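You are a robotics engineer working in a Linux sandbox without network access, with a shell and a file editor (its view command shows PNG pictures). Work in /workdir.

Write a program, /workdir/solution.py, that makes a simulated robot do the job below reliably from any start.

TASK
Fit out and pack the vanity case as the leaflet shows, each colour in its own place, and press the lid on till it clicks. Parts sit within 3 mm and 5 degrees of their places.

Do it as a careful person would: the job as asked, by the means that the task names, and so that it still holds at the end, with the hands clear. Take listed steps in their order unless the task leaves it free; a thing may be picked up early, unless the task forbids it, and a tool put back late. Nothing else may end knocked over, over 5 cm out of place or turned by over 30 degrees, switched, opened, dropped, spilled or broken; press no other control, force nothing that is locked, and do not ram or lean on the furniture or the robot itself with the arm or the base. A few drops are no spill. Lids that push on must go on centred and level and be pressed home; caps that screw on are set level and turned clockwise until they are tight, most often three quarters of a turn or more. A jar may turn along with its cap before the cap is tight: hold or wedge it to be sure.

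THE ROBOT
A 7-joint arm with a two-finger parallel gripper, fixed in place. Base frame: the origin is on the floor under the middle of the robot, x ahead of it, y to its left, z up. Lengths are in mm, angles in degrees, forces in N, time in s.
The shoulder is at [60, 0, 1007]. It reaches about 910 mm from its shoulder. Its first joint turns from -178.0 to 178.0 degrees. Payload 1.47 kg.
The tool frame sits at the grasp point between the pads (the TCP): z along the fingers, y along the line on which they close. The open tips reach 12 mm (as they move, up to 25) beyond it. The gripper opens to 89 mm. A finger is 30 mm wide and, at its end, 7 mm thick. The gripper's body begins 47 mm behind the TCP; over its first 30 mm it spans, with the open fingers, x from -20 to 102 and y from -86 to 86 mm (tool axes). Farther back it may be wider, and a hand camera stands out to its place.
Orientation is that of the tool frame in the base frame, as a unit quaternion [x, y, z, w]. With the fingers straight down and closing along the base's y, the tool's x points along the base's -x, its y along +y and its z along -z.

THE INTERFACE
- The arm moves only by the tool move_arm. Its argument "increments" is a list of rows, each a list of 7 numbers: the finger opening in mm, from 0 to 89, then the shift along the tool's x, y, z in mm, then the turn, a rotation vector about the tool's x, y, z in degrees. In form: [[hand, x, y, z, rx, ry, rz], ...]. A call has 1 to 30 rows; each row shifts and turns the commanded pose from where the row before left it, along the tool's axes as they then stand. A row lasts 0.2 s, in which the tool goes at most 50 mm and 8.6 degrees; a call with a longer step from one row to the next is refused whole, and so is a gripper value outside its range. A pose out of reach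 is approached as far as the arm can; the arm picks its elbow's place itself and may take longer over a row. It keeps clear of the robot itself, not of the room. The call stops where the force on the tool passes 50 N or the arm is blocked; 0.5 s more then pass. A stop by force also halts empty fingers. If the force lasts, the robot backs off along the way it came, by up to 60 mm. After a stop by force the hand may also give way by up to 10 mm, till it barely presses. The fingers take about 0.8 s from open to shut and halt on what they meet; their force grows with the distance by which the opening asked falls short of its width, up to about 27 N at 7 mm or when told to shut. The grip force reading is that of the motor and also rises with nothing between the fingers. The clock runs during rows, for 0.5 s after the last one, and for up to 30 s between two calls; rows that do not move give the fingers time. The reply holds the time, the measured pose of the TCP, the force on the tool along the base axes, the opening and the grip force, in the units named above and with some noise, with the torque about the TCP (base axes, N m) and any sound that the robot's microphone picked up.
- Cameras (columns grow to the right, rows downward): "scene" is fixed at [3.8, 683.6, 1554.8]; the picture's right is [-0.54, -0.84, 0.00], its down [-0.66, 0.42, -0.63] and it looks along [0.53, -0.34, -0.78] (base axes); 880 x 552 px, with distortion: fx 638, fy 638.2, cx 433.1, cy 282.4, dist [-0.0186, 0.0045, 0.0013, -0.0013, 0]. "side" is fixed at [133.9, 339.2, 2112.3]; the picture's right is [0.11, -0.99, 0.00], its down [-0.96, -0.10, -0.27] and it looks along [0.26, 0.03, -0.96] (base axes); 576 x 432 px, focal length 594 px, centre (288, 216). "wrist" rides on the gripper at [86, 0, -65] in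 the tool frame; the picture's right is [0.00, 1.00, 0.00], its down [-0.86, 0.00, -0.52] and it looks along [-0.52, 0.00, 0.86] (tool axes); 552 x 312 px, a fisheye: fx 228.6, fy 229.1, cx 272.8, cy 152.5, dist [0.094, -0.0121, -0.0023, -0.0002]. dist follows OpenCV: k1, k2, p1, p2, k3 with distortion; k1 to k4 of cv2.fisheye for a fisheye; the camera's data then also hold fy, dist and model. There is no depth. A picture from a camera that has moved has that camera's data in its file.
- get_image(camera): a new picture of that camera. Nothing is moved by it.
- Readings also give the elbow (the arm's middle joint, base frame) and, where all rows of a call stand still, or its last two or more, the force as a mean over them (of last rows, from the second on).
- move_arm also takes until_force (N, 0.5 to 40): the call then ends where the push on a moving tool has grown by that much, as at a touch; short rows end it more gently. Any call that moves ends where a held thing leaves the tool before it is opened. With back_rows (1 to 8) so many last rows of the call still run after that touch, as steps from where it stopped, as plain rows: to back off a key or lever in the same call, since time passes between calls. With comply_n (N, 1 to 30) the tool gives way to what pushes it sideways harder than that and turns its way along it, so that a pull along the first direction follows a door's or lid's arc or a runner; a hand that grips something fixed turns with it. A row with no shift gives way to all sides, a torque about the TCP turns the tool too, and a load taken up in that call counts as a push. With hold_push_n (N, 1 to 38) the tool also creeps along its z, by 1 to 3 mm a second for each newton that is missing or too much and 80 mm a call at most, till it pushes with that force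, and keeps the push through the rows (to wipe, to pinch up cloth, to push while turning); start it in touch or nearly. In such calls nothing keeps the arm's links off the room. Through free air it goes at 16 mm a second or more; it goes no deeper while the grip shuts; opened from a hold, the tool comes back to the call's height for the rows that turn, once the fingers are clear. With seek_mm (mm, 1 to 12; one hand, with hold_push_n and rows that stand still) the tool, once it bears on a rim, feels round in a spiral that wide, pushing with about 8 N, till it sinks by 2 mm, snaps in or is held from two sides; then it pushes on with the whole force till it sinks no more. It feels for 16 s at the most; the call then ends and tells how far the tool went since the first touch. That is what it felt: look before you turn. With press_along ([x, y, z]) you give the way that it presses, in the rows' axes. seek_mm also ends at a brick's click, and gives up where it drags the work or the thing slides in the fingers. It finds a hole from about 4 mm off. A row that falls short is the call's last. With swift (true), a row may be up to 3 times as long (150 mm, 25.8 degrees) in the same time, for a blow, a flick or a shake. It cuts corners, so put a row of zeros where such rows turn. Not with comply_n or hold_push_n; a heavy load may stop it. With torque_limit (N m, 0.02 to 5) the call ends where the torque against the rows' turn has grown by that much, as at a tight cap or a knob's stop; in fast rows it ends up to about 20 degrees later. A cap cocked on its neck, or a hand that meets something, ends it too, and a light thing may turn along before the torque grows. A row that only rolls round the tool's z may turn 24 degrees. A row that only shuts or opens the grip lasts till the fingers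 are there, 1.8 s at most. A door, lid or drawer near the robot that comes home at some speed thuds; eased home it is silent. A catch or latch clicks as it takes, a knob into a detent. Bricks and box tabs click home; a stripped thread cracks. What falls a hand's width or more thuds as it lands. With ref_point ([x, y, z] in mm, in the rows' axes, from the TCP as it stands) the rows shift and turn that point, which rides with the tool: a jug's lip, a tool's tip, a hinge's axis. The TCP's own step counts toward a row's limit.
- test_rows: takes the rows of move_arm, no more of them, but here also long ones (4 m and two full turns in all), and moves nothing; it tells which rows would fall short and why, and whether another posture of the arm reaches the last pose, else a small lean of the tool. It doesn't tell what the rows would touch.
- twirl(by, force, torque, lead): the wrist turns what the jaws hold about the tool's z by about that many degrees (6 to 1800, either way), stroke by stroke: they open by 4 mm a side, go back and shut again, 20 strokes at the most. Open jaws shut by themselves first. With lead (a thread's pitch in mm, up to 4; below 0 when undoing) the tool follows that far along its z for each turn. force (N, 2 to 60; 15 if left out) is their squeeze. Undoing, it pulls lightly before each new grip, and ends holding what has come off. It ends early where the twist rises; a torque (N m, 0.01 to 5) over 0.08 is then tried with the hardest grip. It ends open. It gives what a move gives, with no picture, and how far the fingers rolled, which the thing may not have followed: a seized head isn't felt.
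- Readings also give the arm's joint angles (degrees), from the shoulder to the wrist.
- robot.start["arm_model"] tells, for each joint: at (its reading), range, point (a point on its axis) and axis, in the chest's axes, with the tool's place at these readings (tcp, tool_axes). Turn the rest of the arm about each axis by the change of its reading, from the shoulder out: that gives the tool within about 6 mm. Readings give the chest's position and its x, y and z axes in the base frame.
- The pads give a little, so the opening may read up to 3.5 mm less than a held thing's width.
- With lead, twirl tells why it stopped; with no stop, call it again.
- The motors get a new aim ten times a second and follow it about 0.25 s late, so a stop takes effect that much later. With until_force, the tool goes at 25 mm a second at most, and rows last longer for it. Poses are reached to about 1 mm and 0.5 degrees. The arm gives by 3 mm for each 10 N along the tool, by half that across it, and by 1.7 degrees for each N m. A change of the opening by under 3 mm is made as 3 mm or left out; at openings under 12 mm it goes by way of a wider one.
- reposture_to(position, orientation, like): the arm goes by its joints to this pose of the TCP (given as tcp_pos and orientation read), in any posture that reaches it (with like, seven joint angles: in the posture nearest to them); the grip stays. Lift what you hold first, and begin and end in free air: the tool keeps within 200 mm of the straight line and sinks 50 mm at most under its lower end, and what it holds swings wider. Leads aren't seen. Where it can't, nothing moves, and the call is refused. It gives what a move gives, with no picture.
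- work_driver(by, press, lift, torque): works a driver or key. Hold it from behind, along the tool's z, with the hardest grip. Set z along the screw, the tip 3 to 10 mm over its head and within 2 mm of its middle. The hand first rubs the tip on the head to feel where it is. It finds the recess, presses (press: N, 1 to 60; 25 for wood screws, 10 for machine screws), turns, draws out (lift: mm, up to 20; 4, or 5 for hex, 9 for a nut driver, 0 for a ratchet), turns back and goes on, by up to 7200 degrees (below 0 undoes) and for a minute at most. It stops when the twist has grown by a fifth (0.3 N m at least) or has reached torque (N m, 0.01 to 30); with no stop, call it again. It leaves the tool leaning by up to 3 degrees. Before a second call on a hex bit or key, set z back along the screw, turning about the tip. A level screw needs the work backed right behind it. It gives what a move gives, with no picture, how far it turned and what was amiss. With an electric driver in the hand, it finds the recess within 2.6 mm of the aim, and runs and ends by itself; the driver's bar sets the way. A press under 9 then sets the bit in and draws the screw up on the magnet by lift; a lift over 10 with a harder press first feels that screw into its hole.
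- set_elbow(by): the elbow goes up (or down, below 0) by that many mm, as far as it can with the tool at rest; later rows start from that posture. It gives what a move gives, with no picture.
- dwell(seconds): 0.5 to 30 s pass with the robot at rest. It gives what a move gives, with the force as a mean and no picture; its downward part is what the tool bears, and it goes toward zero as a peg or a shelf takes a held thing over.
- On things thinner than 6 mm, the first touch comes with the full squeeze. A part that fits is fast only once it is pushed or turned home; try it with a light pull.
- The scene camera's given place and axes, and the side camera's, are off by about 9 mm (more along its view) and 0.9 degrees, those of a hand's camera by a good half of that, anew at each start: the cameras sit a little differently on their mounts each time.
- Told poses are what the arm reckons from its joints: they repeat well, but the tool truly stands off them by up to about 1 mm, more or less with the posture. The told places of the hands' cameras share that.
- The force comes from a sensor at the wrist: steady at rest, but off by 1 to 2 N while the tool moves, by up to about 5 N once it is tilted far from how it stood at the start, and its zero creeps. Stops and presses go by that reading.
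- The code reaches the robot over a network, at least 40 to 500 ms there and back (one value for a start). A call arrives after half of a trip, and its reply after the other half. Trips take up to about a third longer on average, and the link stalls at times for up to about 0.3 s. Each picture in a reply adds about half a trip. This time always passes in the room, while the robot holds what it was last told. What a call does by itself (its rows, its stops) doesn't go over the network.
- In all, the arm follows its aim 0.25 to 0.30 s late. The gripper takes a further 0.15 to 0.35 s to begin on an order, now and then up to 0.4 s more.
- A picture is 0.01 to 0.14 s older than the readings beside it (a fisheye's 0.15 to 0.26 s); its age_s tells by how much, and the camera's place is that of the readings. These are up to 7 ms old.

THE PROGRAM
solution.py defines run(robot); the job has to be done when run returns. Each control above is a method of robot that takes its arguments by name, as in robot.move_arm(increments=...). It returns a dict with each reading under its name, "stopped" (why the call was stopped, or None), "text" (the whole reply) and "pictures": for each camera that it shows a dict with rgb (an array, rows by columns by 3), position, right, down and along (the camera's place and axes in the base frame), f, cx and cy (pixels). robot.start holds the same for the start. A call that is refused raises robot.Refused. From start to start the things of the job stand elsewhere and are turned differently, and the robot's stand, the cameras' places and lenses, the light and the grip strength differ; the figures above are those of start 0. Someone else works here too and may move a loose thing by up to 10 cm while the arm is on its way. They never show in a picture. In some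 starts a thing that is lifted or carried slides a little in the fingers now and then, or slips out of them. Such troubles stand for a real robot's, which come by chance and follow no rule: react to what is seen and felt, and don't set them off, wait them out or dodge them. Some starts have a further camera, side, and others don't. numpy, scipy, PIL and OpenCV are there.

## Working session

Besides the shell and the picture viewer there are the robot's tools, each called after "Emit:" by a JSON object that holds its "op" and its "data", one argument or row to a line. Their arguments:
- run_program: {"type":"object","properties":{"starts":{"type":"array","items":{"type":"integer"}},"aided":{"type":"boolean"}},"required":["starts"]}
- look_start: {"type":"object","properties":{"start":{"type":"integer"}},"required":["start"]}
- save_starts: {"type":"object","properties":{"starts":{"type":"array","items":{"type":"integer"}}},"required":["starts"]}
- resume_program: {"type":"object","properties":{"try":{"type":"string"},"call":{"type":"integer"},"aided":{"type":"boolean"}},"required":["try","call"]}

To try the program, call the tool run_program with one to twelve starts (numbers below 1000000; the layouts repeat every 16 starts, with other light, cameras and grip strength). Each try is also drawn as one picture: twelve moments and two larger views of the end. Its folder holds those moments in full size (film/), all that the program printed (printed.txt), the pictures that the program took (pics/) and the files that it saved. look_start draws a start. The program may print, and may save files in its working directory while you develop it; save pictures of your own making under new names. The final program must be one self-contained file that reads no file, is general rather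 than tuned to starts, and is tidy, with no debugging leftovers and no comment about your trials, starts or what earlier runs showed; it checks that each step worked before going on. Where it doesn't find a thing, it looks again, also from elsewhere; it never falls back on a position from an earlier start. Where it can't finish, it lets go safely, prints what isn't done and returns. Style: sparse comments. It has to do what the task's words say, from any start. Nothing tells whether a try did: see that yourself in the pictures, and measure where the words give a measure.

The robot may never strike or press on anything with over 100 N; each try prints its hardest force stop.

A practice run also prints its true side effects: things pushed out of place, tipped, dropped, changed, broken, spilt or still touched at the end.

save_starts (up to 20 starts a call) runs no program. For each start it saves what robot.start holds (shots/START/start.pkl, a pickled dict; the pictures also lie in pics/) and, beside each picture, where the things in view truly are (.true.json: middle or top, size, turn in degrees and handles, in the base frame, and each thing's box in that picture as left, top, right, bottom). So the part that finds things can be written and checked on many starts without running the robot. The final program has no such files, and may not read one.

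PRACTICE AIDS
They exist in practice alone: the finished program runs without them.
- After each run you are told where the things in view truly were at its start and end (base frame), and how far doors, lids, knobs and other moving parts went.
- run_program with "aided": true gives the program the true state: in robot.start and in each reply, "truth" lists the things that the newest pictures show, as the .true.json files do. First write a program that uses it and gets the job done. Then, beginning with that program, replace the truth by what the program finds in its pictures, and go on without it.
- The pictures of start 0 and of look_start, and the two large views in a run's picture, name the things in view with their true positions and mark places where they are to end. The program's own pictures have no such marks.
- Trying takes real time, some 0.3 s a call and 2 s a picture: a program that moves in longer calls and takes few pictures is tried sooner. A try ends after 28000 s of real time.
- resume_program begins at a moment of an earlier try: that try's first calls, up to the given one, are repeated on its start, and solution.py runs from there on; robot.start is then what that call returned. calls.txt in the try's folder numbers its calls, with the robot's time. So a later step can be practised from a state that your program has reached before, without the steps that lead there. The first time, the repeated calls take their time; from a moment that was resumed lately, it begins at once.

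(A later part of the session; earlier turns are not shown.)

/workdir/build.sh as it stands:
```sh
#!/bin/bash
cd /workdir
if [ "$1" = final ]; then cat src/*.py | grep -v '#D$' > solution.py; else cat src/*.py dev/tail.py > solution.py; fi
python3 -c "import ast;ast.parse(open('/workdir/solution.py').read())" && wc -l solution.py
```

Emit:
{"op": "run_program", "data": {
  "starts": [3],
  "aided": true
}}

```text
start 3: the program crashed; ended at 6 s after 2 calls; force stops 0; side effects: none; picture: runs/036_start3/film.png
truly, at the start (base frame, mm): long divider middle [513.0, 230.0, 778.0], turned -45.0 degrees; short divider middle [430.0, 257.0, 778.0], turned -45.0 degrees; short divider middle [540.0, 147.0, 778.0], turned -45.0 degrees; red mini polish bottle middle [380.0, 262.0, 785.0], turned 143.0 degrees; purple mini polish bottle middle [330.0, 347.0, 785.0], turned 34.0 degrees; teal mini polish bottle middle [284.0, 474.0, 785.0], turned -45.0 degrees; green travel pot middle [345.0, 451.0, 782.0], turned 62.0 degrees; blue travel pot middle [176.0, 473.0, 760.0], turned -132.0 degrees; yellow travel pot middle [284.0, 313.0, 782.0], turned -67.0 degrees; lift-out tray middle [438.0, 511.0, 775.0], turned -45.0 degrees; black square lipstick middle [684.0, -75.0, 768.0], turned 168.0 degrees; orange square lipstick middle [541.0, 59.0, 768.0], turned -127.0 degrees; silver square lipstick middle [409.0, 192.0, 768.0], turned -73.0 degrees; bronzer compact middle [773.0, -42.0, 761.0], turned -56.0 degrees; vanity case lid middle [794.0, 155.0, 793.0], turned -45.0 degrees; vanity case work board middle [556.0, 273.0, 755.0], turned -45.0 degrees
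truly, at the end (base frame, mm): long divider middle [513.0, 230.0, 778.0], turned -45.0 degrees; short divider middle [430.0, 257.0, 778.0], turned -45.0 degrees; short divider middle [540.0, 147.0, 778.0], turned -45.0 degrees; red mini polish bottle middle [380.0, 262.0, 785.0], turned 143.0 degrees; purple mini polish bottle middle [330.0, 347.0, 785.0], turned 34.0 degrees; teal mini polish bottle middle [284.0, 474.0, 785.0], turned -45.0 degrees; green travel pot middle [345.0, 451.0, 782.0], turned 62.0 degrees; blue travel pot middle [176.0, 473.0, 760.0], turned -132.0 degrees; yellow travel pot middle [284.0, 313.0, 782.0], turned -67.0 degrees; lift-out tray middle [438.0, 511.0, 775.0], turned -45.0 degrees; black square lipstick middle [684.0, -75.0, 768.0], turned 168.0 degrees; orange square lipstick middle [541.0, 59.0, 768.0], turned -127.0 degrees; silver square lipstick middle [409.0, 192.0, 768.0], turned -73.0 degrees; bronzer compact middle [773.0, -42.0, 761.0], turned -56.0 degrees; vanity case lid middle [794.0, 155.0, 793.0], turned -45.0 degrees; vanity case middle [598.0, 315.0, 793.0], turned -45.0 degrees
Traceback (most recent call last):
  File "solution.py", line 2229, in run
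    arm.go(shifted(T, 80 * Z), step=22, turn=5.5)
    ~~~~~~^^^^^^^^^^^^^^^^^^^^^^^^^^^^^^^^^^^^^^^
  File "solution.py", line 990, in go
    raise Trouble(f"the arm stopped: {stopped}")
<run_path>.Trouble: the arm stopped: out of reach
```

```bash
cd /workdir; ./build.sh final; cmp solution.py final_034.py && echo same; wc -l solution.py; ls; ls src dev
```

```text
2142 solution.py
same
2142 solution.py
build.sh
crop.py
dev
final_034.py
leaf.py
mont.py
pics
runs
shots
solution.py
src
src_030
src_034
start0
t1.py
test.sh
v
dev:
aim.py
ba1.py
base.py
cam.py
collect.py
e2.py
ed.py
endcheck.py
ends.py
hook_drop.py
hook_lid.py
hook_scoop.py
hull.py
layouts.pkl
lib.py
lidstate.py
meas.py
mkresume.py
p1.py
p2.py
r1.py
r2.py
r3.py
r4.py
r5.py
r6.py
r7.py
r8.py
r9.py
score.py
show.py
sol.py
t1.py
t10.py
t11.py
t12.py
t13.py
t14.py
t15.py
t2.py
t20.py
t21.py
t22.py
t23.py
t24.py
t25.py
t26.py
t27.py
t28.py
t29.py
t3.py
t30.py
t31.py
t32.py
t33.py
t34.py
t35.py
t36.py
t37.py
t38.py
t39.py
t4.py
t40.py
t41.py
t42.py
t5.py
t6.py
t7.py
t8.py
t9.py
tail.py
tr.py
tune.py
x004.npy

src:
a_geom.py
b1_models.py
b2_view.py
b3_search.py
c_arm.py
d_plan.py
e_scene.py
f_pack.py
```

```bash
cd /workdir; wc -l src/*; cat src/f_pack.py
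```

```text
   226 src/a_geom.py
   129 src/b1_models.py
   271 src/b2_view.py
   228 src/b3_search.py
   177 src/c_arm.py
   376 src/d_plan.py
   285 src/e_scene.py
   484 src/f_pack.py
  2176 total


# ---------------------------------------------------------------- the job

TOUCHED = "the force on the tool changed"
ATTEMPTS, FEWEST_EDGES = 16, 12


class Packer:
    def __init__(self, robot):
        self.arm = Arm(robot)
        self.scene = Scene(self.arm)
        self.held = self.grip = self.held_width = self.idle = None
        self.clicked = False
        self.placings, self.halts = collections.Counter(), collections.Counter()

    def work(self):
        scene = self.scene
        scene.find_case()
        scene.take_stock()
        for thing in scene.things:
            for _ in range(3):
                if thing.T is not None and self.precarious(thing):
                    self.attempt(self.secure, thing)
        attempts, audited = collections.Counter(), set()
        while thing := next((thing for thing in scene.things if not thing.done), None):
            if thing.kind in ("tray", "lid") and thing not in audited:
                audited.add(thing)
                self.attempt(self.audit_under, thing)
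                continue
            attempts[thing] += 1
            if attempts[thing] > ATTEMPTS:
                raise Trouble(f"the {thing.name} could not be put in its place")
            self.attempt(self.fit, thing)

    def attempt(self, step, thing):
        try:
            step(thing)
        except Cramped as trouble:
            print(f"{thing.name}: {trouble}")
            thing.lost = True
            if step == self.fit:
                self.attempt(self.make_room, thing)
        except (Trouble, ValueError) as trouble:
            if isinstance(trouble, ValueError): import traceback; print(traceback.format_exc())  #D
            print(f"{thing.name}: {trouble}")
            self.recover(thing)

    def audit_under(self, cover):
        things = self.scene.things
        self.scene.audit(things[0 if cover.kind == "tray" else things.index(self.scene.tray) + 1:things.index(cover)])

    def precarious(self, thing):
        return thing.kind in ("lipstick", "compact") and angle_between(upmost(thing, thing.T)[:3, 2], Z) > 10 \
            and apply(inv(self.scene.bench), thing.centre())[1] < -210

    def secure(self, thing):
        """Moves a thing that teeters at the table's edge onto the board."""
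        if thing.lost:
            self.scene.find(thing, thing.centre())
        if self.precarious(thing):
            self.move(thing, home=False)

    def make_room(self, thing):
        """Moves a loose thing out of the way of another, or pushes that one into the open."""
        scene, points = self.scene, apply(thing.T, thing.corners)
        gaps = {other: other.solid.at(other.T).distances(points).min() for other in scene.things
                if other is not thing and other.T is not None and not other.done and self.halts[other] < 3}
        near = sorted((other for other in gaps if gaps[other] < 110), key=lambda other: (other.size[1] < 100, -gaps[other]))

        def without(others):
            return Planner(self.arm, thing, scene.world(thing, *others))

        def blocking(others, works):
            """The fewest of some things that have to go, for a test to pass."""
            if not works(without(others)):
                return []
            for other in list(others):
                fewer = [one for one in others if one is not other]
                others = fewer if works(without(fewer)) else others
            return others

        others = blocking([other for other in near if other.size[1] < 100], lambda planner: planner.least_pick_cost() < NEVER)
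        push = not others and without([]).best_push(scene.bench)
        if push:
            self.push(thing, *push)
            return
        others = others or blocking(near, lambda planner: planner.least_pick_cost() < NEVER or planner.best_push(scene.bench))
        if others:
            self.attempt(self.shift_aside, others[-1])

    def push(self, thing, tool, shift):
        arm = self.arm
        self.scene.travel(tool, opening=0.0)
        arm.go(arm.within_reach(shifted(tool, 45 * Z)), step=20, turn=4)
        arm.go(shifted(tool, 5 * Z), step=5, turn=2, ease=False, until_force=5)
        touched = arm.move(shifted(tool, -1 * Z), step=0.8, ease=False, until_force=2)
        start = arm.T
        arm.move(shifted(arm.aim, shift + 5 * unit(shift)), step=4, ease=False, until_force=8, **({"hold_push_n": 2} if touched else {}))
        note("pushed", bool(touched), start[2, 3] - tool[2, 3], (arm.T[:3, 3] - tool[:3, 3]) @ self.scene.bench[:3, :3], arm.force, arm.reply["stopped"])  #D
        thing.T = shifted(thing.T, unit(shift) * max((arm.T[:3, 3] - start[:3, 3]) @ unit(shift) - 10, 0))
        arm.move(shifted(arm.aim, 2 * Z - 3 * unit(shift)), step=3)
        self.back_off()

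    def shift_aside(self, thing):
        self.scene.find(thing, thing.centre())
        self.move(thing, home=False)

    def fit(self, thing):
        scene = self.scene
        if thing.lost:
            scene.find(thing, None if thing.T is None else thing.centre())
            if self.near_home(thing):
                scene.inspect(thing)
                thing.lost = False
        if not self.in_place(thing) and self.move(thing, home=True):
            self.placings[thing] += 1
            scene.inspect(thing)
        thing.done = self.in_place(thing)
        if thing.done:
            print(f"{thing.name}: in place")

    def in_place(self, thing):
        """The demands ease toward the task's limits as attempts go by."""
        distance, angle = self.scene.misplacement(thing)
        allowed = min(1.7 + 0.3 * self.placings[thing], 2.7) + 0.7 * thing.snug
        if thing.kind == "lid":
            return self.clicked and distance < 8
        return not thing.lost and distance < allowed and angle < 3.5

    def near_home(self, thing):
        x, y, z = (thing.centre() - thing.centre(self.scene.home(thing))) @ self.scene.case.T[:3, :3]
        sideways, turn = (3, 6) if thing.snug else (11, 20)
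        return np.hypot(x, y) < sideways and z < 12 and self.scene.misplacement(thing)[1] < turn

    def plan(self, thing, home):
        """A grip, a pick and a put that the arm can follow, and whether the put is the thing's place or only a halt."""
        arm, scene = self.arm, self.scene
        scene.unwind()
        planner = Planner(arm, thing, scene.world(thing))
        places = functools.cache(lambda kind: kind(scene.case.T if kind == planner.corner_halts else scene.bench))
        lying, goals = thing.fallen(), equivalents(thing, scene.home(thing))
        for _ in range(12):
            plan, unrolling = None, thing.rolled and self.halts[thing] < 4
            if home and self.near_home(thing):
                plan = planner.best_nudge(scene.nearest_home(thing))
            elif home and not (lying and thing.round or unrolling):
                plan = planner.best(goals, planner.least_put_cost(goals) + 3 + 3 * self.halts[thing])
            direct = plan is not None
            if unrolling and not plan:
                plan = planner.best(places(planner.unrolling_halts))
            plan = plan or (planner.best_halt(places(planner.halts), goals) if home else planner.best(places(planner.halts)))
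            if lying and not plan:
                plan = planner.best(places(planner.lying_halts if thing.round else planner.corner_halts))
            if thing.round and thing.tilt() > 135 and not plan:
                plan = planner.best(places(planner.upturned_halts))
            if plan is None:
                break
            way = []
            for stop in plan[1:]:
                above = scene.overhead(stop.tool)
                way += [(above, arm.twist(above)), stop.tool, above]
                if not arm.can_follow(way):
                    note("refused", stop is plan[1])  #D
                    planner.refused.append(stop.tool)
                    break
            else:
                return (*plan, direct)
        self.placings[thing] += 1
        self.halts[thing] += 1
        raise Cramped("there is no way to grip it")

    def move(self, thing, home):
        """Takes a thing to its place or to a halt on the board. True if it was put in its place."""
        scene = self.scene
        grip, pick, put, direct = self.plan(thing, home)
        nudge, before, lying = direct and self.near_home(thing), thing.T, thing.fallen()
        scene.travel(pick.tool, opening=pick.opening)
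        if not nudge and not self.confirm(thing, pick):
            return False
        self.take(thing, grip, motion_between(thing, before, thing.T) @ pick.tool, 5 if direct else 9)
        if nudge:
            self.lift(0 if thing.snug else 2)
        else:
            self.lift(self.depth(thing))
            self.carry(put, direct)
        self.put_down(put, direct)
        thing.lost = not direct
        self.halts[thing] += not direct and not lying
        return direct

    def confirm(self, thing, pick):
        """Looks from above the pick. False if the thing or its neighbours have moved, so that the plan is void."""
        scene, before = self.scene, thing.T
        view = scene.picture()
        if scene.recheck(thing, view, STILL_THERE):
            return not [other for other in scene.neighbours_moved(thing.centre(), view, thing) if self.has_moved(other)]
        scene.find(thing, thing.centre())
        if mismatch(thing, thing.T, before) > 3:
            print(f"{thing.name}: it has moved")
            return False
        scene.travel(pick.tool, opening=pick.opening)
        return True

    def has_moved(self, thing):
        before = thing.T  #D
        try:
            self.scene.find(thing, thing.centre())
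        except Trouble:
            return False
        note("refound", thing.name, mismatch(thing, before, thing.T))  #D
        return True

    def take(self, thing, grip, tool, leeway):
        arm = self.arm
        thing.failed_takes.append(tool)
        passing = entry(thing, grip, tool, arm.opening)
        near = arm.within_reach(shifted(passing, 30 * way_out(tool)), slack=3)
        arm.go(arm.within_reach(shifted(near, 12 * Z), slack=3), step=20, turn=4)
        arm.go(near, shifted(passing, 4 * grip.grazes * way_out(tool)), step=5, turn=2, ease=False, until_force=6)
        if grip.grazes:
            arm.move(shifted(tool, -5 * way_out(tool)), step=0.8, ease=False, until_force=2)
        elif not np.allclose(passing, tool):
            arm.go(tool, step=2, until_force=6)
        miss, opening = inv(tool) @ arm.T, arm.opening
        self.idle = arm.force, arm.moment
        arm.grip(0)
        note("take", thing.name, arm.width, miss[:3, 3], arm.force, np.array(arm.reply["joint angles"]).round())  #D
        grip.T = grip.T @ pose(miss[:3, 3] * [1, 0, 1], rot(rotvec(miss) * Y))
        self.held, self.grip, self.held_width = thing, grip, arm.width
        if not max(grip.width - 4, 1.2) < arm.width < grip.width + 3 or not self.check_take(leeway):
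            self.held = None
            arm.grip(opening)
            raise Trouble("the fingers did not close on it as planned")
        thing.failed_takes.clear()

    def fit_in_hand(self, view, motions, give, axes):
        """Fits the held thing from several starts. The first one counts unless another does clearly better."""
        thing, world = self.held, self.scene.world(self.held)
        pinch, expected = apply(self.arm.T, self.grip.pinch), self.arm.T @ inv(self.grip.T)
        fits = []
        for shift, turn in motions:
            fit = Fit(thing, shifted(turned(expected, turn, pinch), shift), [view], world, give, axes, about=pinch)
            fit.merit = fit.quality + appearance(thing).score(fit.T, [view]) / 2
            fit.slip = apply(fit.T @ inv(expected), pinch) - pinch, rotvec(fit.T @ inv(expected))
            fits.append(fit)
        rivals = [fit for fit in fits if fit.merit > fits[0].merit + 0.15 and min(fit.count, fits[0].count) >= FEWEST_EDGES]
        best = max(fits[:1] + rivals, key=lambda fit: fit.merit)
        note("in hand", fits[0].merit, best.merit, best.quality, best.count, best.slip[0] @ axes, best.slip[1] @ axes, self.arm.width,  #D
             truth_error(self.scene, thing, best.T))  #D
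        return best

    def check_take(self, leeway):
        """Measures where the fingers have closed on the thing. False if it was moved at the last moment."""
        if self.held.kind == "divider":
            return True
        closing, up = self.arm.T[:3, 1], way_out(self.arm.T)
        across = np.cross(closing, up)
        fit = self.fit_in_hand(self.scene.picture(), [(step * across, 0 * Z) for step in (0, -7, 7, -14, 14, -22, 22)],
                               (0.8, 0.1, 0.3, 0.1, 0.3, 0.1), np.column_stack([across, closing, up]))
        if fit.count < FEWEST_EDGES:  # Something hides it from the camera.
            return True
        if fit.merit < GONE or np.linalg.norm(fit.slip[0]) > leeway:
            return len(self.held.failed_takes) > 3
        if fit.quality > 0.35:
            self.grip.T = inv(fit.T) @ self.arm.T
        return True

    def check_hold(self, view):
        """Measures how the thing sits in the fingers, in case it has slid or swung on the way."""
        arm, thing = self.arm, self.held
        if not self.holding():
            raise Trouble("it slipped out of the fingers")
        if thing.kind != "divider":
            motions = [(-drop * way_out(arm.T), swung * arm.T[:3, 1]) for drop in (0, 6, 12, 18) for swung in (0, -10, 10)]
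            fit = self.fit_in_hand(view, motions, (1.0, 0.15, 2.5, 2.0 if thing.kind == "lid" else 0.3, 3.0, 0.2), arm.T[:3, :3])
            shift, swung = np.linalg.norm(fit.slip, axis=1)
            if fit.quality > 0.35 and (thing.kind in ("tray", "lid") or shift > 2.5 or swung > 4):
                self.grip.T = inv(fit.T) @ arm.T

    def depth(self, thing):
        """How far a thing has to rise straight before it may swing."""
        x, y, z = apply(inv(self.scene.case.T), thing.T[:3, 3])
        return max(RIM + 5 - z, 22) if abs(x) < 110 and abs(y) < 75 else 22

    def lift(self, height):
        if height:
            self.arm.go(self.holding_at(self.arm.aim @ inv(self.grip.T), height), step=6, turn=2)

    def carry(self, put, home):
        """Brings the held thing over the put, with a look at it and at the case on the way."""
        scene, thing = self.scene, self.held
        goal = inv(scene.case.T) @ put.T
        aside = -50 * scene.case.T[:3, 1] * (home and thing.kind in ("tray", "lid"))
        scene.travel(shifted(put.tool, aside), (thing, apply(inv(self.grip.T), thing.corners)))
        view = scene.picture()
        self.check_hold(view)
        thing.T = self.arm.T @ inv(self.grip.T)
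        if home:
            scene.refit_case([view], play=0.5)
            put.T = scene.case.T @ goal
        scene.travel(put.T @ self.grip.T, (thing, apply(inv(self.grip.T), thing.corners)))
        self.idle = self.arm.force, self.arm.moment

    def put_down(self, put, home):
        arm, thing = self.arm, self.held
        if not home:
            self.set_down(put.T)
        elif thing.kind == "divider":
            self.slot_in(put.T)
        elif thing.kind == "lid":
            arm.heard = ""
            self.nest(put.T)
            self.press_home()
        elif thing.snug:
            self.nest(put.T)
        else:
            self.set_down(put.T)
        if np.linalg.norm(arm.force - self.idle[0]) > 7:
            arm.bear(2, *self.idle)  # Let go under load, the arm would spring and jolt the case.
        high = self.height_over(put.T) > 3
        arm.grip(put.opening)
        if high and self.grip.width == 3 and not home:
            self.feel(put.T, 0, 2, 4)
            arm.grip(0)
            arm.grip(put.opening)
        self.left_at(put.T)
        self.back_off()
        self.clicked |= home and thing.kind == "lid" and "snap" in arm.heard

    def left_at(self, T):
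        thing, self.held = self.held, None
        thing.T = T
        if thing.rolled and not np.allclose(upmost(thing, T), T):
            thing.T, thing.rolled = upmost(thing, T), 0

    def back_off(self):
        arm = self.arm
        arm.move(arm.within_reach(shifted(arm.aim, 32 * way_out(arm.T)), slack=2), step=8, turn=2)

    def holding_at(self, T, rise=0.0):
        """The tool's pose that holds the thing some way above T."""
        T = shifted(T, rise * self.scene.case.T[:3, 2])
        return self.arm.within_reach(T @ self.grip.T, about=T[:3, 3], slack=2)

    def height_over(self, T):
        return (self.arm.T @ inv(self.grip.T))[2, 3] - T[2, 3]

    def feel(self, T, rise, step, force):
        """Lowers the thing to some way above T. True if it touched first."""
        stopped = self.arm.move(self.holding_at(T, rise), step=step, turn=2, ease=False, until_force=force)
        note("feel", rise, bool(stopped), self.height_over(T), self.arm.force @ self.scene.bench[:3, :3], self.arm.moment @ self.scene.bench[:3, :3])  #D
        if stopped and TOUCHED not in stopped:
            raise Trouble(f"the arm stopped: {stopped}")
        return bool(stopped)

    def eased(self, T):
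        """T, shifted so that the held thing bears less on what it touches sideways."""
        push = (self.arm.force - self.idle[0]) * [1, 1, 0]
        return shifted(T, unit(push) * min(0.2 * np.linalg.norm(push), 2) * (np.linalg.norm(push) > 1.8))

    def set_down(self, T):
        self.held.T = T
        self.arm.go(self.holding_at(T, min(self.depth(self.held) + 10, self.height_over(T))), step=15, turn=4)
        if self.height_over(T) < 6 or not self.feel(T, 4, 4, 4):
            self.feel(T, -1, 0.8, 3)
        elif self.height_over(T) > 30:
            raise Trouble("it met something on its way down")

    def slot_in(self, T):
        """Passes a divider through the rim askew, where it has room at both ends, then squares it over its grooves."""
        arm, rim = self.arm, RIM - self.held.place[2, 3]
        askew = -16 * np.sign(arm.present_twist()) * Z
        if self.height_over(T) > rim:
            self.sound_ends(T, rim)
            arm.go(self.holding_at(turned(T, askew, T[:3, 3]), rim + 8), turn=4)
            if self.feel(turned(T, askew, T[:3, 3]), rim - 8, 3, 5):
                raise Trouble("it met the rim")
            arm.go(self.holding_at(T, rim - 8), turn=2.5)
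        for _ in range(4):
            T = self.eased(T)
            if self.height_over(T) < 6 or not self.feel(T, 4, 3, 8):
                self.feel(self.eased(T), -0.5, 1, 5)
                return
        if self.height_over(T) > 25:
            T = self.eased(T)
            arm.go(self.holding_at(T, rim - 8), step=3)
            arm.go(self.holding_at(turned(T, askew, T[:3, 3]), rim - 8), turn=2.5)
            raise Trouble("it missed its grooves")

    def sound_ends(self, T, rim):
        """The camera sees a held divider edge on, so each end is brought close over the rim to feel if it hangs low."""
        for end in (-1, 1):
            over = shifted(T, 10 * end * T[:3, 0])
            self.arm.go(self.holding_at(over, rim + 25), step=15)
            if self.feel(over, rim + 3, 2.5, 3) or np.linalg.norm(self.arm.moment - self.idle[1]) > 0.2:
                raise Trouble("it has slid in the fingers")

    def nest(self, T):
        """Lowers a thing into or over a close fit, feeling round for the way in where it lands on an edge."""
        arm, entered = self.arm, 5.5 if self.held.kind == "lid" else 3
        for x, y in ((0, 0), (0, 1.2), (0, -1.2), (1.2, 0), (-1.2, 0)):
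            aim = shifted(T, self.scene.case.T[:3, :3] @ (x, y, 0))
            arm.go(self.holding_at(aim, min(14, self.height_over(T) + 6 * bool(x or y))), step=10, turn=3)
            for _ in range(2):
                if not self.feel(aim, -1, 1, 5) or self.height_over(T) < entered:
                    return
                aim = self.eased(aim)
            if self.held.kind != "lid":
                self.check_hold(self.scene.picture())
                if self.height_over(T) < entered:
                    return
            arm.seek(8, 3)
            note("sought", self.height_over(T), (inv(T) @ arm.T @ inv(self.grip.T))[:3, 3])  #D
            if self.height_over(T) < entered:
                return
        raise Trouble("it would not go in")

    def press_home(self):
        """Bears straight down on the lid, a little harder each time."""
        for push in range(10, 41, 5):
            self.arm.bear(push, *self.idle)
            if "snap" in self.arm.heard:
                break

    def recover(self, thing):
        """Frees the hand after a failed step and marks the thing to be looked for."""
        arm = self.arm
        arm.wait()
        thing.lost = True
        if self.holding():
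            try:
                self.put_aside()
                return
            except Trouble as trouble:
                print(f"{thing.name}: {trouble}")
        self.let_go()
        self.back_off()

    def holding(self):
        return self.held is not None and self.arm.width > 0.6 * self.held_width

    def let_go(self):
        """Opens the fingers, once what they hold has been lowered onto whatever is under it."""
        arm = self.arm
        if self.holding():
            lowest = apply(arm.T @ inv(self.grip.T), self.held.corners)[:, 2].min()
            table = self.scene.bench[2, 3] - BOARD_HEIGHT
            arm.move(arm.within_reach(shifted(arm.aim, (table - lowest) * Z)), step=3, turn=2, ease=False, until_force=3)
        if self.held:
            self.left_at(arm.T @ inv(self.grip.T))
            arm.grip(max(arm.width + 8, 14))

    def put_aside(self):
        arm, scene, thing, grip = self.arm, self.scene, self.held, self.grip
        thing.T = arm.T @ inv(grip.T)
        self.lift(self.depth(thing))
        planner = Planner(arm, thing, scene.world(thing))
        put = planner.best_stop(grip, planner.stops(grip, planner.halts(scene.bench)), False)
        if put is None:
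            raise Trouble("there is no room to set it down")
        self.carry(put, False)
        self.put_down(put, False)

    def withdraw(self):
        arm = self.arm
        self.let_go()
        above = self.scene.overhead(arm.T)
        arm.move(above, step=20)
        arm.move(arm.within_reach(shifted(above, 60 * Z - 80 * unit((above[:3, 3] - arm.shoulder) * [1, 1, 0]))))


def run(robot):
    packer = Packer(robot)
    try:
        packer.work()
    except Exception as trouble:
        if not isinstance(trouble, Trouble): import traceback; print(traceback.format_exc())  #D
        print(f"Stopped: {trouble}")
    with contextlib.suppress(Trouble):
        packer.withdraw()
    left = [thing.name for thing in packer.scene.things if not thing.done]
    print(f"Not done: {', '.join(left)}" if left else "The case is packed and its lid has clicked home.")
    dump(packer)  #D
```

```bash
cd /workdir; cat src/c_arm.py; cat dev/meas.py
```

```text
# ---------------------------------------------------------------- the arm

SHOULDER_TO_WRIST, WRIST_OFFSET, WRIST_TO_TCP, ELBOW_ROOM = 648.0, 76.0, 247.0, 320.0
GIVE, GIVE_IN_TURN = np.array([0.2, 0.2, 0.4]), 1.2
CAMERA = pose([86, 0, -65], np.column_stack([Y, unit(np.array([-0.856, 0, -0.517])), unit(np.array([-0.517, 0, 0.856]))]))


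class Arm:
    def __init__(self, robot):
        self.robot = robot
        model = robot.start["arm_model"]
        chest = pose(robot.start["chest position"], np.array(robot.start["chest axes"]).T)
        self.shoulder = apply(chest, model["point"][0])
        self.opening = 89.0
        self.heard = ""
        self.read(robot.start)
        self.aim = self.T

    def read(self, reply):
        self.reply = reply
        self.T = pose(reply["tcp_pos"], Rotation.from_quat(reply["orientation"]).as_matrix())
        self.width = reply["grip_width"]
        self.force = np.array(reply["contact_force"], float)
        self.moment = np.array(reply["moment"], float)
        self.heard += str(reply.get("heard") or "")

    def order(self, control, **arguments):
        try:
            self.read(control(**arguments))
        except self.robot.Refused as refusal:
            raise Trouble(f"the robot refused: {refusal}") from None

    def slack(self, T):
        """Roughly how far inside the arm's reach a pose lies."""
        d = T[:3, 3] - WRIST_TO_TCP * T[:3, 2] - self.shoulder
        along = d @ T[:3, 2]
        across = np.linalg.norm(d - along * T[:3, 2])
        return SHOULDER_TO_WRIST - np.hypot(along, across - WRIST_OFFSET)

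    def within_reach(self, T, about=None, slack=8.0):
        """T, leant about a point just as far as the arm needs to reach it."""
        about = T[:3, 3] if about is None else about
        axis = unit(np.cross(about - self.shoulder, Z))
        for _ in range(100):
            if self.slack(T) >= slack:
                break
            T = turned(T, 0.5 * axis, about)
        return T

    def wrist_offset(self, T):
        """From the shoulder to the wrist, seen from above."""
        return (T[:3, 3] - WRIST_TO_TCP * T[:3, 2] - self.shoulder) * [1, 1, 0]

    def outward(self, p):
        return bearing(p - self.shoulder)

    def twist(self, T, near=0.0):
        """The tool's heading from the outward direction; of its equals the one closest to near."""
        return near + wrap(heading_of(T) - self.outward(T[:3, 3]) - near)

    def present_twist(self):
        return self.twist(self.T, -self.reply["joint angles"][6])

    def path(self, A, twist_a, B, twist_b, step, turn, ease=True):
        """Poses along the straight line from A to B, with the heading wound from one twist to the other."""
        heading, lean_a, lean_b = heading_of(A), swing(-Z, A[:3, 2]), swing(-Z, B[:3, 2])
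        spin = twist_b - twist_a + wrap(self.outward(B[:3, 3]) - self.outward(A[:3, 3]))
        shift = B[:3, 3] - A[:3, 3]
        rows = max(np.linalg.norm(shift) / step, np.hypot(abs(spin), np.linalg.norm(lean_b - lean_a)) * 1.08 / turn)
        count = int(rows) + 1
        speed = np.ones(count)
        if ease and rows > 0.5:
            speed = np.concatenate([[0.3, 0.7], np.ones(count - 1), [0.7, 0.3]])
        return [pose(A[:3, 3] + s * shift, rot(lean_a + s * (lean_b - lean_a)) @ downward(heading + s * spin))
                for s in np.cumsum(speed) / speed.sum()]

    def detour(self, A, twist_a, B, twist_b):
        """A pose with its twist to go by way of, if the straight line would take the wrist close past the shoulder."""
        poses = [A] + self.path(A, twist_a, B, twist_b, 25, 10, ease=False)
        distances = [np.linalg.norm(self.wrist_offset(T)) for T in poses]
        k = np.argmin(distances)
        lack = min(distances[0], distances[-1], ELBOW_ROOM) - distances[k]
        if lack < 30:
            return []
        via = shifted(poses[k], lack * unit(self.wrist_offset(poses[k])))
        return [(via, self.twist(via, np.interp(k, (0, len(poses) - 1), (twist_a, twist_b))))]

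    def rows(self, poses):
        steps = [inv(a) @ b for a, b in zip([self.aim] + poses, poses)]
        return [[float(x) for x in (self.opening, *d[:3, 3], *rotvec(d))] for d in steps]

    def route(self, goals, step, turn, ease=True):
        """Poses through goals, each a pose or a pose with its twist."""
        A, twist_a, poses = self.aim, self.twist(self.aim, self.present_twist()), []
        for goal in goals:
            B, twist_b = goal if isinstance(goal, tuple) else (goal, self.twist(goal, twist_a))
            for halt in self.detour(A, twist_a, B, twist_b) + [(B, twist_b)]:
                poses += self.path(A, twist_a, *halt, step, turn, ease)
                A, twist_a = halt
        return poses

    def can_follow(self, goals):
        for turn in (30, 60, 120):
            rows = self.rows(self.route(goals, 2000, turn, ease=False))
            if len(rows) <= 30:
                break
        try:
            text = self.robot.test_rows(increments=rows)["text"]
            if "every row is in reach" not in text: note("test", text[:300], np.array(self.reply["joint angles"]))  #D
            return "every row is in reach" in text
        except self.robot.Refused:
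            return False

    def move(self, *goals, step=40.0, turn=8.0, ease=True, **options):
        """Goes through the goals and comes to rest. Returns why it stopped short, or None."""
        poses = self.route(goals, step, turn, ease)
        rows = self.rows(poses + poses[-1:] * 2)
        for first in range(0, len(rows), 30):
            self.order(self.robot.move_arm, increments=rows[first:first + 30], **options)
            stopped = self.reply["stopped"] or ("out of reach" if "out of reach" in self.reply["text"] else None)
            if stopped:
                self.wait()
                self.aim = self.T
                return stopped
        miss = inv(poses[-1]) @ self.T
        pressing = np.linalg.norm(self.force) > 7
        share = 1.0 if "hold_push_n" in options else 0.0 if pressing else 1.0 if np.linalg.norm(miss[:3, 3]) > 6 else 0.25
        self.aim = poses[-1] @ pose(share * miss[:3, 3], rot(share * rotvec(miss)))
        return None

    def go(self, *goals, **options):
        stopped = self.move(*goals, **options)
        if stopped:
            raise Trouble(f"the arm stopped: {stopped}")

    def bear(self, push, force, moment):
        """Moves the aim by what the arm gives, till it pushes straight down that much harder than at some readings."""
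        for _ in range(4):
            excess, R = self.force - force - push * Z, self.T[:3, :3]
            if np.linalg.norm(excess) < 2.5:
                break
            yielded = turned(self.aim, GIVE_IN_TURN * (self.moment - moment), self.aim[:3, 3])
            self.go(shifted(yielded, R @ (GIVE * (excess @ R))), step=1.5, ease=False)
            note("bear", self.force, self.moment, self.heard)  #D

    def seek(self, force, width):
        """Bears down and feels round for a way in."""
        self.order(self.robot.move_arm, increments=[[self.opening] + [0.0] * 6] * 5, hold_push_n=force, seek_mm=width,
                   press_along=(-self.T[2, :3]).tolist())
        note("seek", self.reply["stopped"], self.force)  #D
        self.wait()
        self.aim = self.T

    def contorted(self):
        """True if the wrist or the upper arm has rolled over, which costs reach."""
        joints = self.reply["joint angles"]
        return abs(joints[4]) > 100 or abs(joints[2]) > 100

    def straighten(self, height):
        """Swings into the plain posture, high over the bench."""
        heading = self.outward(self.T[:3, 3])
        with contextlib.suppress(Trouble):
            self.order(self.robot.reposture_to, position=(self.shoulder * [1, 1, 0] + rot(Z * heading) @ (450, 0, height)).tolist(),
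                       orientation=Rotation.from_matrix(downward(heading)).as_quat().tolist(),
                       like=[float(heading), -10.0, 0.0, 100.0, 0.0, 90.0, 0.0])
        self.wait()
        self.aim = self.T
        note("straightened", np.array(self.reply["joint angles"]))  #D

    def wait(self, seconds=0.5):
        self.order(self.robot.dwell, seconds=seconds)

    def grip(self, opening):
        self.opening = float(np.clip(opening, 0, 89))
        self.order(self.robot.move_arm, increments=[[self.opening] + [0.0] * 6] * 2)
"""rows: start, then x y of red purple teal green blue yellow tray black orange silver compact case"""
import sys, numpy as np
U,V=np.array([1,-1])/2**.5,np.array([1,1])/2**.5
N='red purple teal green blue yellow tray black orange silver compact'.split()
P=[(-70,35),(0,35),(70,35),(-70,-35),(0,-35),(70,-35),(0,0),(-51.5,44.7),(-51.5,0),(-51.5,-44.7),(56,0)]
E=np.array([u*U+v*V for u,v in P])
for l in sys.stdin:
    s,*a=l.split(); a=np.array(a,float).reshape(-1,2)
    c=np.linalg.norm(a[:-1]-a[-1]-E,axis=1); t=np.linalg.norm(a[7:11]-a[6]-E[7:],axis=1)
    print(s,f'worst vs case {c.max():.1f} ({N[c.argmax()]}); bottles/pots {c[:6].max():.1f}; on tray vs tray {t.max():.1f} ({N[7+t.argmax()]})')
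```

```bash
cd /workdir; cat src/e_scene.py
```

```text
# ---------------------------------------------------------------- keeping track of things

FOUND, STILL_THERE, SEATED, GONE = 0.85, 0.7, 0.6, 0.4
PLAIN = {"divider": 1.7}
CLOSE_BY, ALONG_AXIS = ((-50, 30), (50, -20)), ((-10, 0), (50, 0))
SURVEY = [(330, -70), (220, -200), (110, -70), (0, -200), (-110, -70), (-220, -200), (-330, -70)]
SECOND_SURVEY = [(-420, -200), (-330, 20), (-280, -140), (-120, -230), (0, 0), (120, -230), (280, -140), (330, 20), (400, -200)]


class Scene:
    def __init__(self, arm):
        self.arm = arm
        self.case = Thing("case", "case", case_solid(), ["pink"], None)
        self.things = list(leaflet_steps())
        self.tray = next(thing for thing in self.things if thing.kind == "tray")
        self.bench = self.fixtures = self.cast = None
        self.error = np.zeros(6)

    def world(self, *without):
        return union([self.fixtures] + [thing.solid.at(thing.T) for thing in [self.case, *self.things]
                                        if thing.T is not None and thing not in without])

    def overhead(self, T, load=None):
        """T, raised till the hand and the points that it carries pass over everything."""
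        points = np.vstack([group[::5] for group, _ in hand_points(60)] + ([] if load is None else [load[1]]))
        level = WORK_HEIGHTS[1] + 120 if self.case.T is None else (20 if load is None else 30) + max(
            apply(thing.T, thing.corners)[:, 2].max() for thing in [self.case, *self.things]
            if thing.T is not None and (load is None or thing is not load[0]))
        for _ in range(2):
            T = self.arm.within_reach(shifted(T, max(level - apply(T, points)[:, 2].min(), 0) * Z))
        return T

    def unwind(self):
        arm = self.arm
        if arm.contorted():
            note("contorted", np.array(arm.reply["joint angles"]))  #D
            arm.move(arm.within_reach(shifted(self.overhead(arm.aim), 80 * Z)), step=25, turn=4)
            arm.straighten(WORK_HEIGHTS[1] + 280)

    def travel(self, goal, load=None, opening=None):
        """Goes up, and across to above the goal."""
        arm = self.arm
        if load is None:
            self.unwind()
        start, end = self.overhead(arm.aim, load), self.overhead(goal, load)
        speed = dict(step=40, turn=8) if load is None else dict(step=22, turn=5.5)
        if start[2, 3] > arm.aim[2, 3] + 3:
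            arm.go(start, step=speed["step"] * 0.6, turn=4)
        if opening is not None:
            arm.opening = opening
        arm.go((end, arm.twist(end)), **speed)

    def picture(self):
        view = View(self.arm.robot.get_image(camera="wrist")["pictures"]["wrist"], self.arm.T, self.arm.width)
        view.mount(self.error)
        view.balance(self.cast)
        keep(self, view)  #D
        return view

    def look_from(self, eye, heading, pitch, roll=0.0):
        R = downward(heading, pitch, roll)
        try:
            self.travel(pose(eye - R @ CAMERA[:3, 3], R), opening=0.0)
        except Trouble as trouble:
            if "out of reach" not in str(trouble):
                raise
        return self.picture()

    def survey(self, spots, height=290):
        return [self.look_from(apply(self.bench, (x, y, height)), bearing(self.bench[:3, 1]), 31) for x, y in spots]

    def close_views(self, point, offsets=CLOSE_BY, height=180):
        heading = bearing(self.bench[:3, 1])
        return [self.look_from(point + self.bench[:3, :3] @ (x, y, height), heading, 25, -x / 5) for x, y in offsets]

    def find_case(self):
        """Finds the case, and from it the hand camera's true mounting and colour cast."""
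        arm, case = self.arm, self.case
        views = [View(picture, *((arm.T, arm.width) if camera == "wrist" else ()))
                 for camera, picture in arm.robot.start["pictures"].items()]
        spots = [T[:3, 3] for _, T in guess_case(case, views) if np.linalg.norm(T[:2, 3] - arm.shoulder[:2]) < 850][:3]
        spots += [arm.shoulder * [1, 1, 0] + rot(Z * a) @ (600, 0, np.mean(WORK_HEIGHTS)) for a in (35, 65, 0, -35, -65)]
        for spot in spots:
            case.T = None
            heading = arm.outward(spot)
            view = self.look_from(spot + rot(Z * heading) @ (-50, 0, 330), heading, 25)
            for score, T in guess_case(case, [view])[:1]:
                note("case guess", score)  #D
                if score > 0.8 and self.measure_case(T, view):
                    return
        raise Trouble("the case was not found")

    def measure_case(self, T, view):
        case = self.case
        case.T = T if T[:3, 1] @ (T[:3, 3] - self.arm.shoulder) > 0 else T @ pose(R=rot(Z * 180))
        views = [view] + [self.look_from(apply(case.T, eye), bearing(case.T[:3, 0]) + heading, pitch, roll)
                          for eye, heading, pitch, roll in (((-60, -70, 260), 180, 20, -15), ((0, 20, 230), 90, 10, 0),
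                                                            ((60, -70, 260), 0, 20, 15))]
        error, quality = calibrate(case, views, bench_solid().at(case.T), np.zeros(6), (10, 8, 6, 4, 2.5, 1.5, 1, 1))
        note("calibrated", error, quality, case.T[:3, 3])  #D
        if quality > 0.5:
            self.error, self.bench, self.fixtures, self.first_views = error, case.T, bench_solid().at(case.T), views
        return quality > 0.5

    def take_stock(self):
        views = self.first_views + self.survey(SURVEY)
        self.error, _ = calibrate(self.case, views, self.fixtures, self.error, (2.5, 1.5, 1, 1))
        self.bench, self.fixtures = self.case.T, bench_solid().at(self.case.T)
        self.cast = np.median([view.cast for view in views], axis=0)
        for view in views:
            view.balance(self.cast)
        order = ["divider", "pot", "bottle", "lid", "tray", "compact", "orange", "black", "silver"]
        wanted = sorted(self.things, key=lambda thing: next(k for k, word in enumerate(order) if word in thing.name))
        wanted = [thing for thing in wanted if not self.locate(thing, views)]
        if wanted:
            views += self.survey(SECOND_SURVEY, 230)
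            for thing in wanted:
                self.locate(thing, views, effort=2)
        self.tell_black_from_silver(views)
        for thing in self.things:
            if thing.kind == "lipstick" and thing.T is not None:
                thing.rolled = self.roll_of(thing)

    def roll_of(self, lipstick):
        """One that lies along the foot of the board has rolled off it, so that its top faces away from the board."""
        T = inv(self.bench) @ upmost(lipstick, lipstick.T)
        x, y, z = lipstick.centre(T)
        away = np.array([x - np.clip(x, -365, 365), y - np.clip(y, -230, 110), 0])
        side = T[:3, 1] @ unit(away)
        note("roll", lipstick.name, away, z, side)  #D
        return -90 * np.sign(side) if z < -3 and abs(side) > 0.7 and np.linalg.norm(away) < 60 else 0

    def tell_black_from_silver(self, views):
        pair = [thing for thing in self.things if thing.name.split()[0] in ("black", "silver") and thing.T is not None]
        tops = [apply(upmost(thing, thing.T), [(x, 0, 20) for x in (-28, -15, 10, 28)]) for thing in pair]
        light = [np.median([sample(view.tones, view.project(top))[:, 0] for view in best_views(views, top[2], 4)] or [0]) for top in tops]
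        note("silver, black", np.array(light))  #D
        if len(pair) == 2 and light[0] < light[1] - 0.1:
            pair[0].T, pair[1].T = pair[1].T, pair[0].T

    def locate(self, thing, views, effort=1, least=FOUND):
        """Searches the views for a thing. True if it was found."""
        search = Search(thing, views, self.world(thing), self.bench)
        starts = [] if thing.T is None else [thing.T]
        if thing.kind == "divider":
            x, y, _ = HOLDERS[thing.name.split()[0]]
            starts.append(self.bench @ pose((x, y, 0)))
        fits = [search.rate(T, best_views(views, thing.centre(T), 4), give=(5, 5, 2, 2, 2, 5)) for T in starts]
        if thing.kind == "compact" and fits:
            if abs(thing.T[2, 2]) < 0.1:
                fits[0].merit += 0.45  # Stood on its rim, it shows only glare for its faces.
            else:
                fits = [search.better_way_round(fits[0], best_views(views, thing.centre(), 4))]
        if not any(fit.merit > (1.1 if thing.T is None else PLAIN.get(thing.kind, 1.1)) for fit in fits):
            fits += search.run(effort)
        twins = [other for other in self.things if other is not thing and other.kind == thing.kind and not other.lost]
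        fits = [fit for fit in fits if all(np.linalg.norm(other.centre() - thing.centre(fit.T)) > 10 for other in twins)]
        best = max(fits, key=lambda fit: fit.merit, default=None)
        note("locate", thing.name, np.array(sorted(fit.merit for fit in fits)[::-1][:3]), best and truth_error(self, thing, best.T))  #D
        thing.lost = best is None or best.merit < least
        if not thing.lost:
            views = best_views(views, thing.centre(best.T), 4)
            other = search.other_way(best.T, views)
            thing.T = best.T if other is None else search.rate(other, views, give=(3, 3, 2, 2, 2, 3)).T
        return not thing.lost

    def find(self, thing, near=None):
        """Looks for a thing about a point, then all over the bench."""
        views, least = [], 1.3 if thing.kind == "divider" else FOUND
        if near is not None:
            x, y, _ = apply(inv(self.bench), near)
            near = apply(self.bench, (np.clip(x, -420, 420), np.clip(y, -260, 80), 30))
            for offsets, height in ((CLOSE_BY, 180), (((90, 50), (0, -80), (-90, -30)), 220)):
                views += self.close_views(near, offsets, height)
                if self.locate(thing, views, 2, least):
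                    return
        for spots, height, demand in ((SURVEY, 290, least), (SECOND_SURVEY, 230, FOUND)):
            views += self.survey(spots, height)
            if self.locate(thing, views, 3, demand):
                return
        raise Trouble(f"the {thing.name} was not found")

    def recheck(self, thing, view, least):
        """False if the view shows that the thing has left its place. Refines that place otherwise."""
        search = Search(thing, [view], self.world(thing), self.bench)
        fit = search.rate(thing.T, [view], give=(3, 3, 0.2, 0.2, 0.2, 4))
        shift = mismatch(thing, fit.T, thing.T)
        if least > GONE or fit.merit < 0.6:  #D
            note("recheck", thing.name, fit.merit, fit.quality, fit.count, shift, truth_error(self, thing, fit.T))  #D
        if least > GONE and fit.merit > least and shift < 4 and search.other_way(fit.T, [view], 0.3) is None:
            thing.T = fit.T
            return True
        return least <= GONE and (fit.count < 25 or fit.merit > least)

    def neighbours_moved(self, point, view, busy):
        """Marks as lost what no longer stands near a point. True if there is any such thing."""
        moved = [thing for thing in self.things
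                 if thing is not busy and thing.T is not None and not thing.done and not thing.lost
                 and np.linalg.norm(thing.centre() - point) < 150 + thing.size.max() / 2
                 and self.in_plain_sight(thing, view) and not self.recheck(thing, view, GONE)]
        for thing in moved:
            thing.lost = True
        return moved

    def in_plain_sight(self, thing, view):
        points = apply(thing.T, thing.corners[::max(1, len(thing.corners) // 30)])
        depth = self.world(thing).cast(view.eye, unit(points - view.eye))[0]
        seen = (depth > np.linalg.norm(points - view.eye, axis=1) - 3) & (sample(view.open(), view.project(points), nearest=True) > 0)
        return seen.mean() > 0.8

    def refit_case(self, views, play=2.0):
        """Follows the case and all that it holds, by the tray once that is in, and lines the views up with it."""
        guide = self.tray if self.tray.done else self.case
        world = self.world(guide)
        fits = [Fit(guide, guide.T, [view], world, give=(play, play, 1, 0.08, 0.08, play / 3)) for view in views]
        good = [(view, fit) for view, fit in zip(views, fits) if fit.quality > 0.5 and fit.count > 30]
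        if good:
            local = [inv(guide.T) @ fit.T for _, fit in good]
            T = guide.T @ pose(np.mean([A[:3, 3] for A in local], 0) * [1, 1, 0], rot(np.mean([rotvec(A) for A in local], 0) * Z))
        else:
            fit = Fit(guide, guide.T, views, world, reaches=(12, 10, 8, 6, 4, 2.5, 1.5, 1, 1))
            T = fit.T if fit.quality > 0.6 and fit.count > 120 else guide.T
            note("case loose", fit.quality, fit.count)  #D
        motion = T @ inv(guide.T)
        for thing in [self.case, *(thing for thing in self.things if thing.done)]:
            thing.T = motion @ thing.T
        for view, fit in good:
            view.move(T @ inv(fit.T))
        note("case", min(f.quality for f in fits), min(f.count for f in fits), (inv(self.bench) @ self.case.T)[:3, 3], rotvec(inv(self.bench) @ self.case.T)[2])  #D

    def home(self, thing):
        """A thing's place, which follows the tray's play for what lies on it, and half of that for the lid."""
        T = self.case.T
        if self.tray.done and thing is not self.tray:
            play = inv(T) @ self.tray.T @ inv(self.tray.place)
            share = 0.5 if thing.kind == "lid" else 1.0
            T = T @ pose(share * play[:3, 3] * [1, 1, 0], rot(share * rotvec(play) * Z))
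        return T @ thing.place

    def nearest_home(self, thing):
        """Of the poses that count as a thing's place, the one that it is closest to."""
        return min((T for T, cost in equivalents(thing, self.home(thing)) if not cost),
                   key=lambda T: mismatch(thing, T, upmost(thing, thing.T), whole=True))

    def misplacement(self, thing):
        """How far a thing is from its place, in mm and in degrees."""
        T, place = upmost(thing, thing.T), self.nearest_home(thing)
        angle = angle_between(T[:3, 2], place[:3, 2]) if thing.round else np.linalg.norm(rotvec(T @ inv(place)))
        return np.linalg.norm(thing.centre(T) - thing.centre(place)), angle

    def fit_at_home(self, thing, views):
        """The fit of a thing that rests in or near its place."""
        world, start = self.world(thing), self.nearest_home(thing)
        give = {"divider": (1, 3, 3, 0.1, 2, 2), "tray": (3, 3, 3, 1.5, 1.5, 2), "lid": (3, 3, 3, 1.5, 1.5, 2),
                "compact": (3, 3, 2, 3, 3, 1)}.get(thing.kind, (5, 5, 0.2, 0.1, 0.1, 5))
        steps = [(0, 0, 0)] + ([] if thing.snug else [(4, 0, 0), (-4, 0, 0), (0, 4, 0), (0, -4, 0)])
        first, *others = (Fit(thing, start @ pose(step), views, world, give, axes=start[:3, :3]) for step in steps)
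        return max([first] + [fit for fit in others if fit.quality > first.quality + 0.05], key=lambda fit: fit.quality)

    def inspect(self, thing):
        """Measures where a thing that was just put into the case has come to lie."""
        views = self.close_views(thing.centre(), ALONG_AXIS if thing.kind == "lipstick" else CLOSE_BY)
        if thing is not self.tray:  # Its edges would be taken for the case's.
            self.refit_case(views)
        fit = self.fit_at_home(thing, views)
        looks = appearance(thing).score(fit.T, views)
        other = Search(thing, views, self.world(thing), self.bench).other_way(fit.T, views, 0.3)
        thing.T, thing.lost = fit.T if other is None else other, fit.quality + looks / 2 < SEATED
        note("inspect", thing.name, fit.quality, fit.quality + looks / 2, fit.count,  #D
             (inv(self.home(thing)) @ fit.T)[:3, 3], np.array(self.misplacement(thing)), truth_error(self, thing, fit.T))  #D

    def audit(self, things):
        """Looks once more at things that are about to be covered, and marks any that has left its place."""
        views = self.close_views(apply(self.case.T, (0, 0, RIM)), ((-60, 25), (0, -30), (60, 25)), 150)
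        self.refit_case(views)
        for thing in things:
            fit = self.fit_at_home(thing, best_views(views, thing.centre(), 2))
            merit = fit.quality + appearance(thing).score(fit.T, best_views(views, thing.centre(), 2)) / 2
            note("audit", thing.name, merit, mismatch(thing, fit.T, thing.T), (inv(self.home(thing)) @ fit.T)[:3, 3])  #D
            offset = 0 if thing.snug else mismatch(thing, fit.T, self.nearest_home(thing))
            if merit < SEATED or max(mismatch(thing, fit.T, thing.T), offset) > 2.5:
                thing.done = False
                self.inspect(thing)
```

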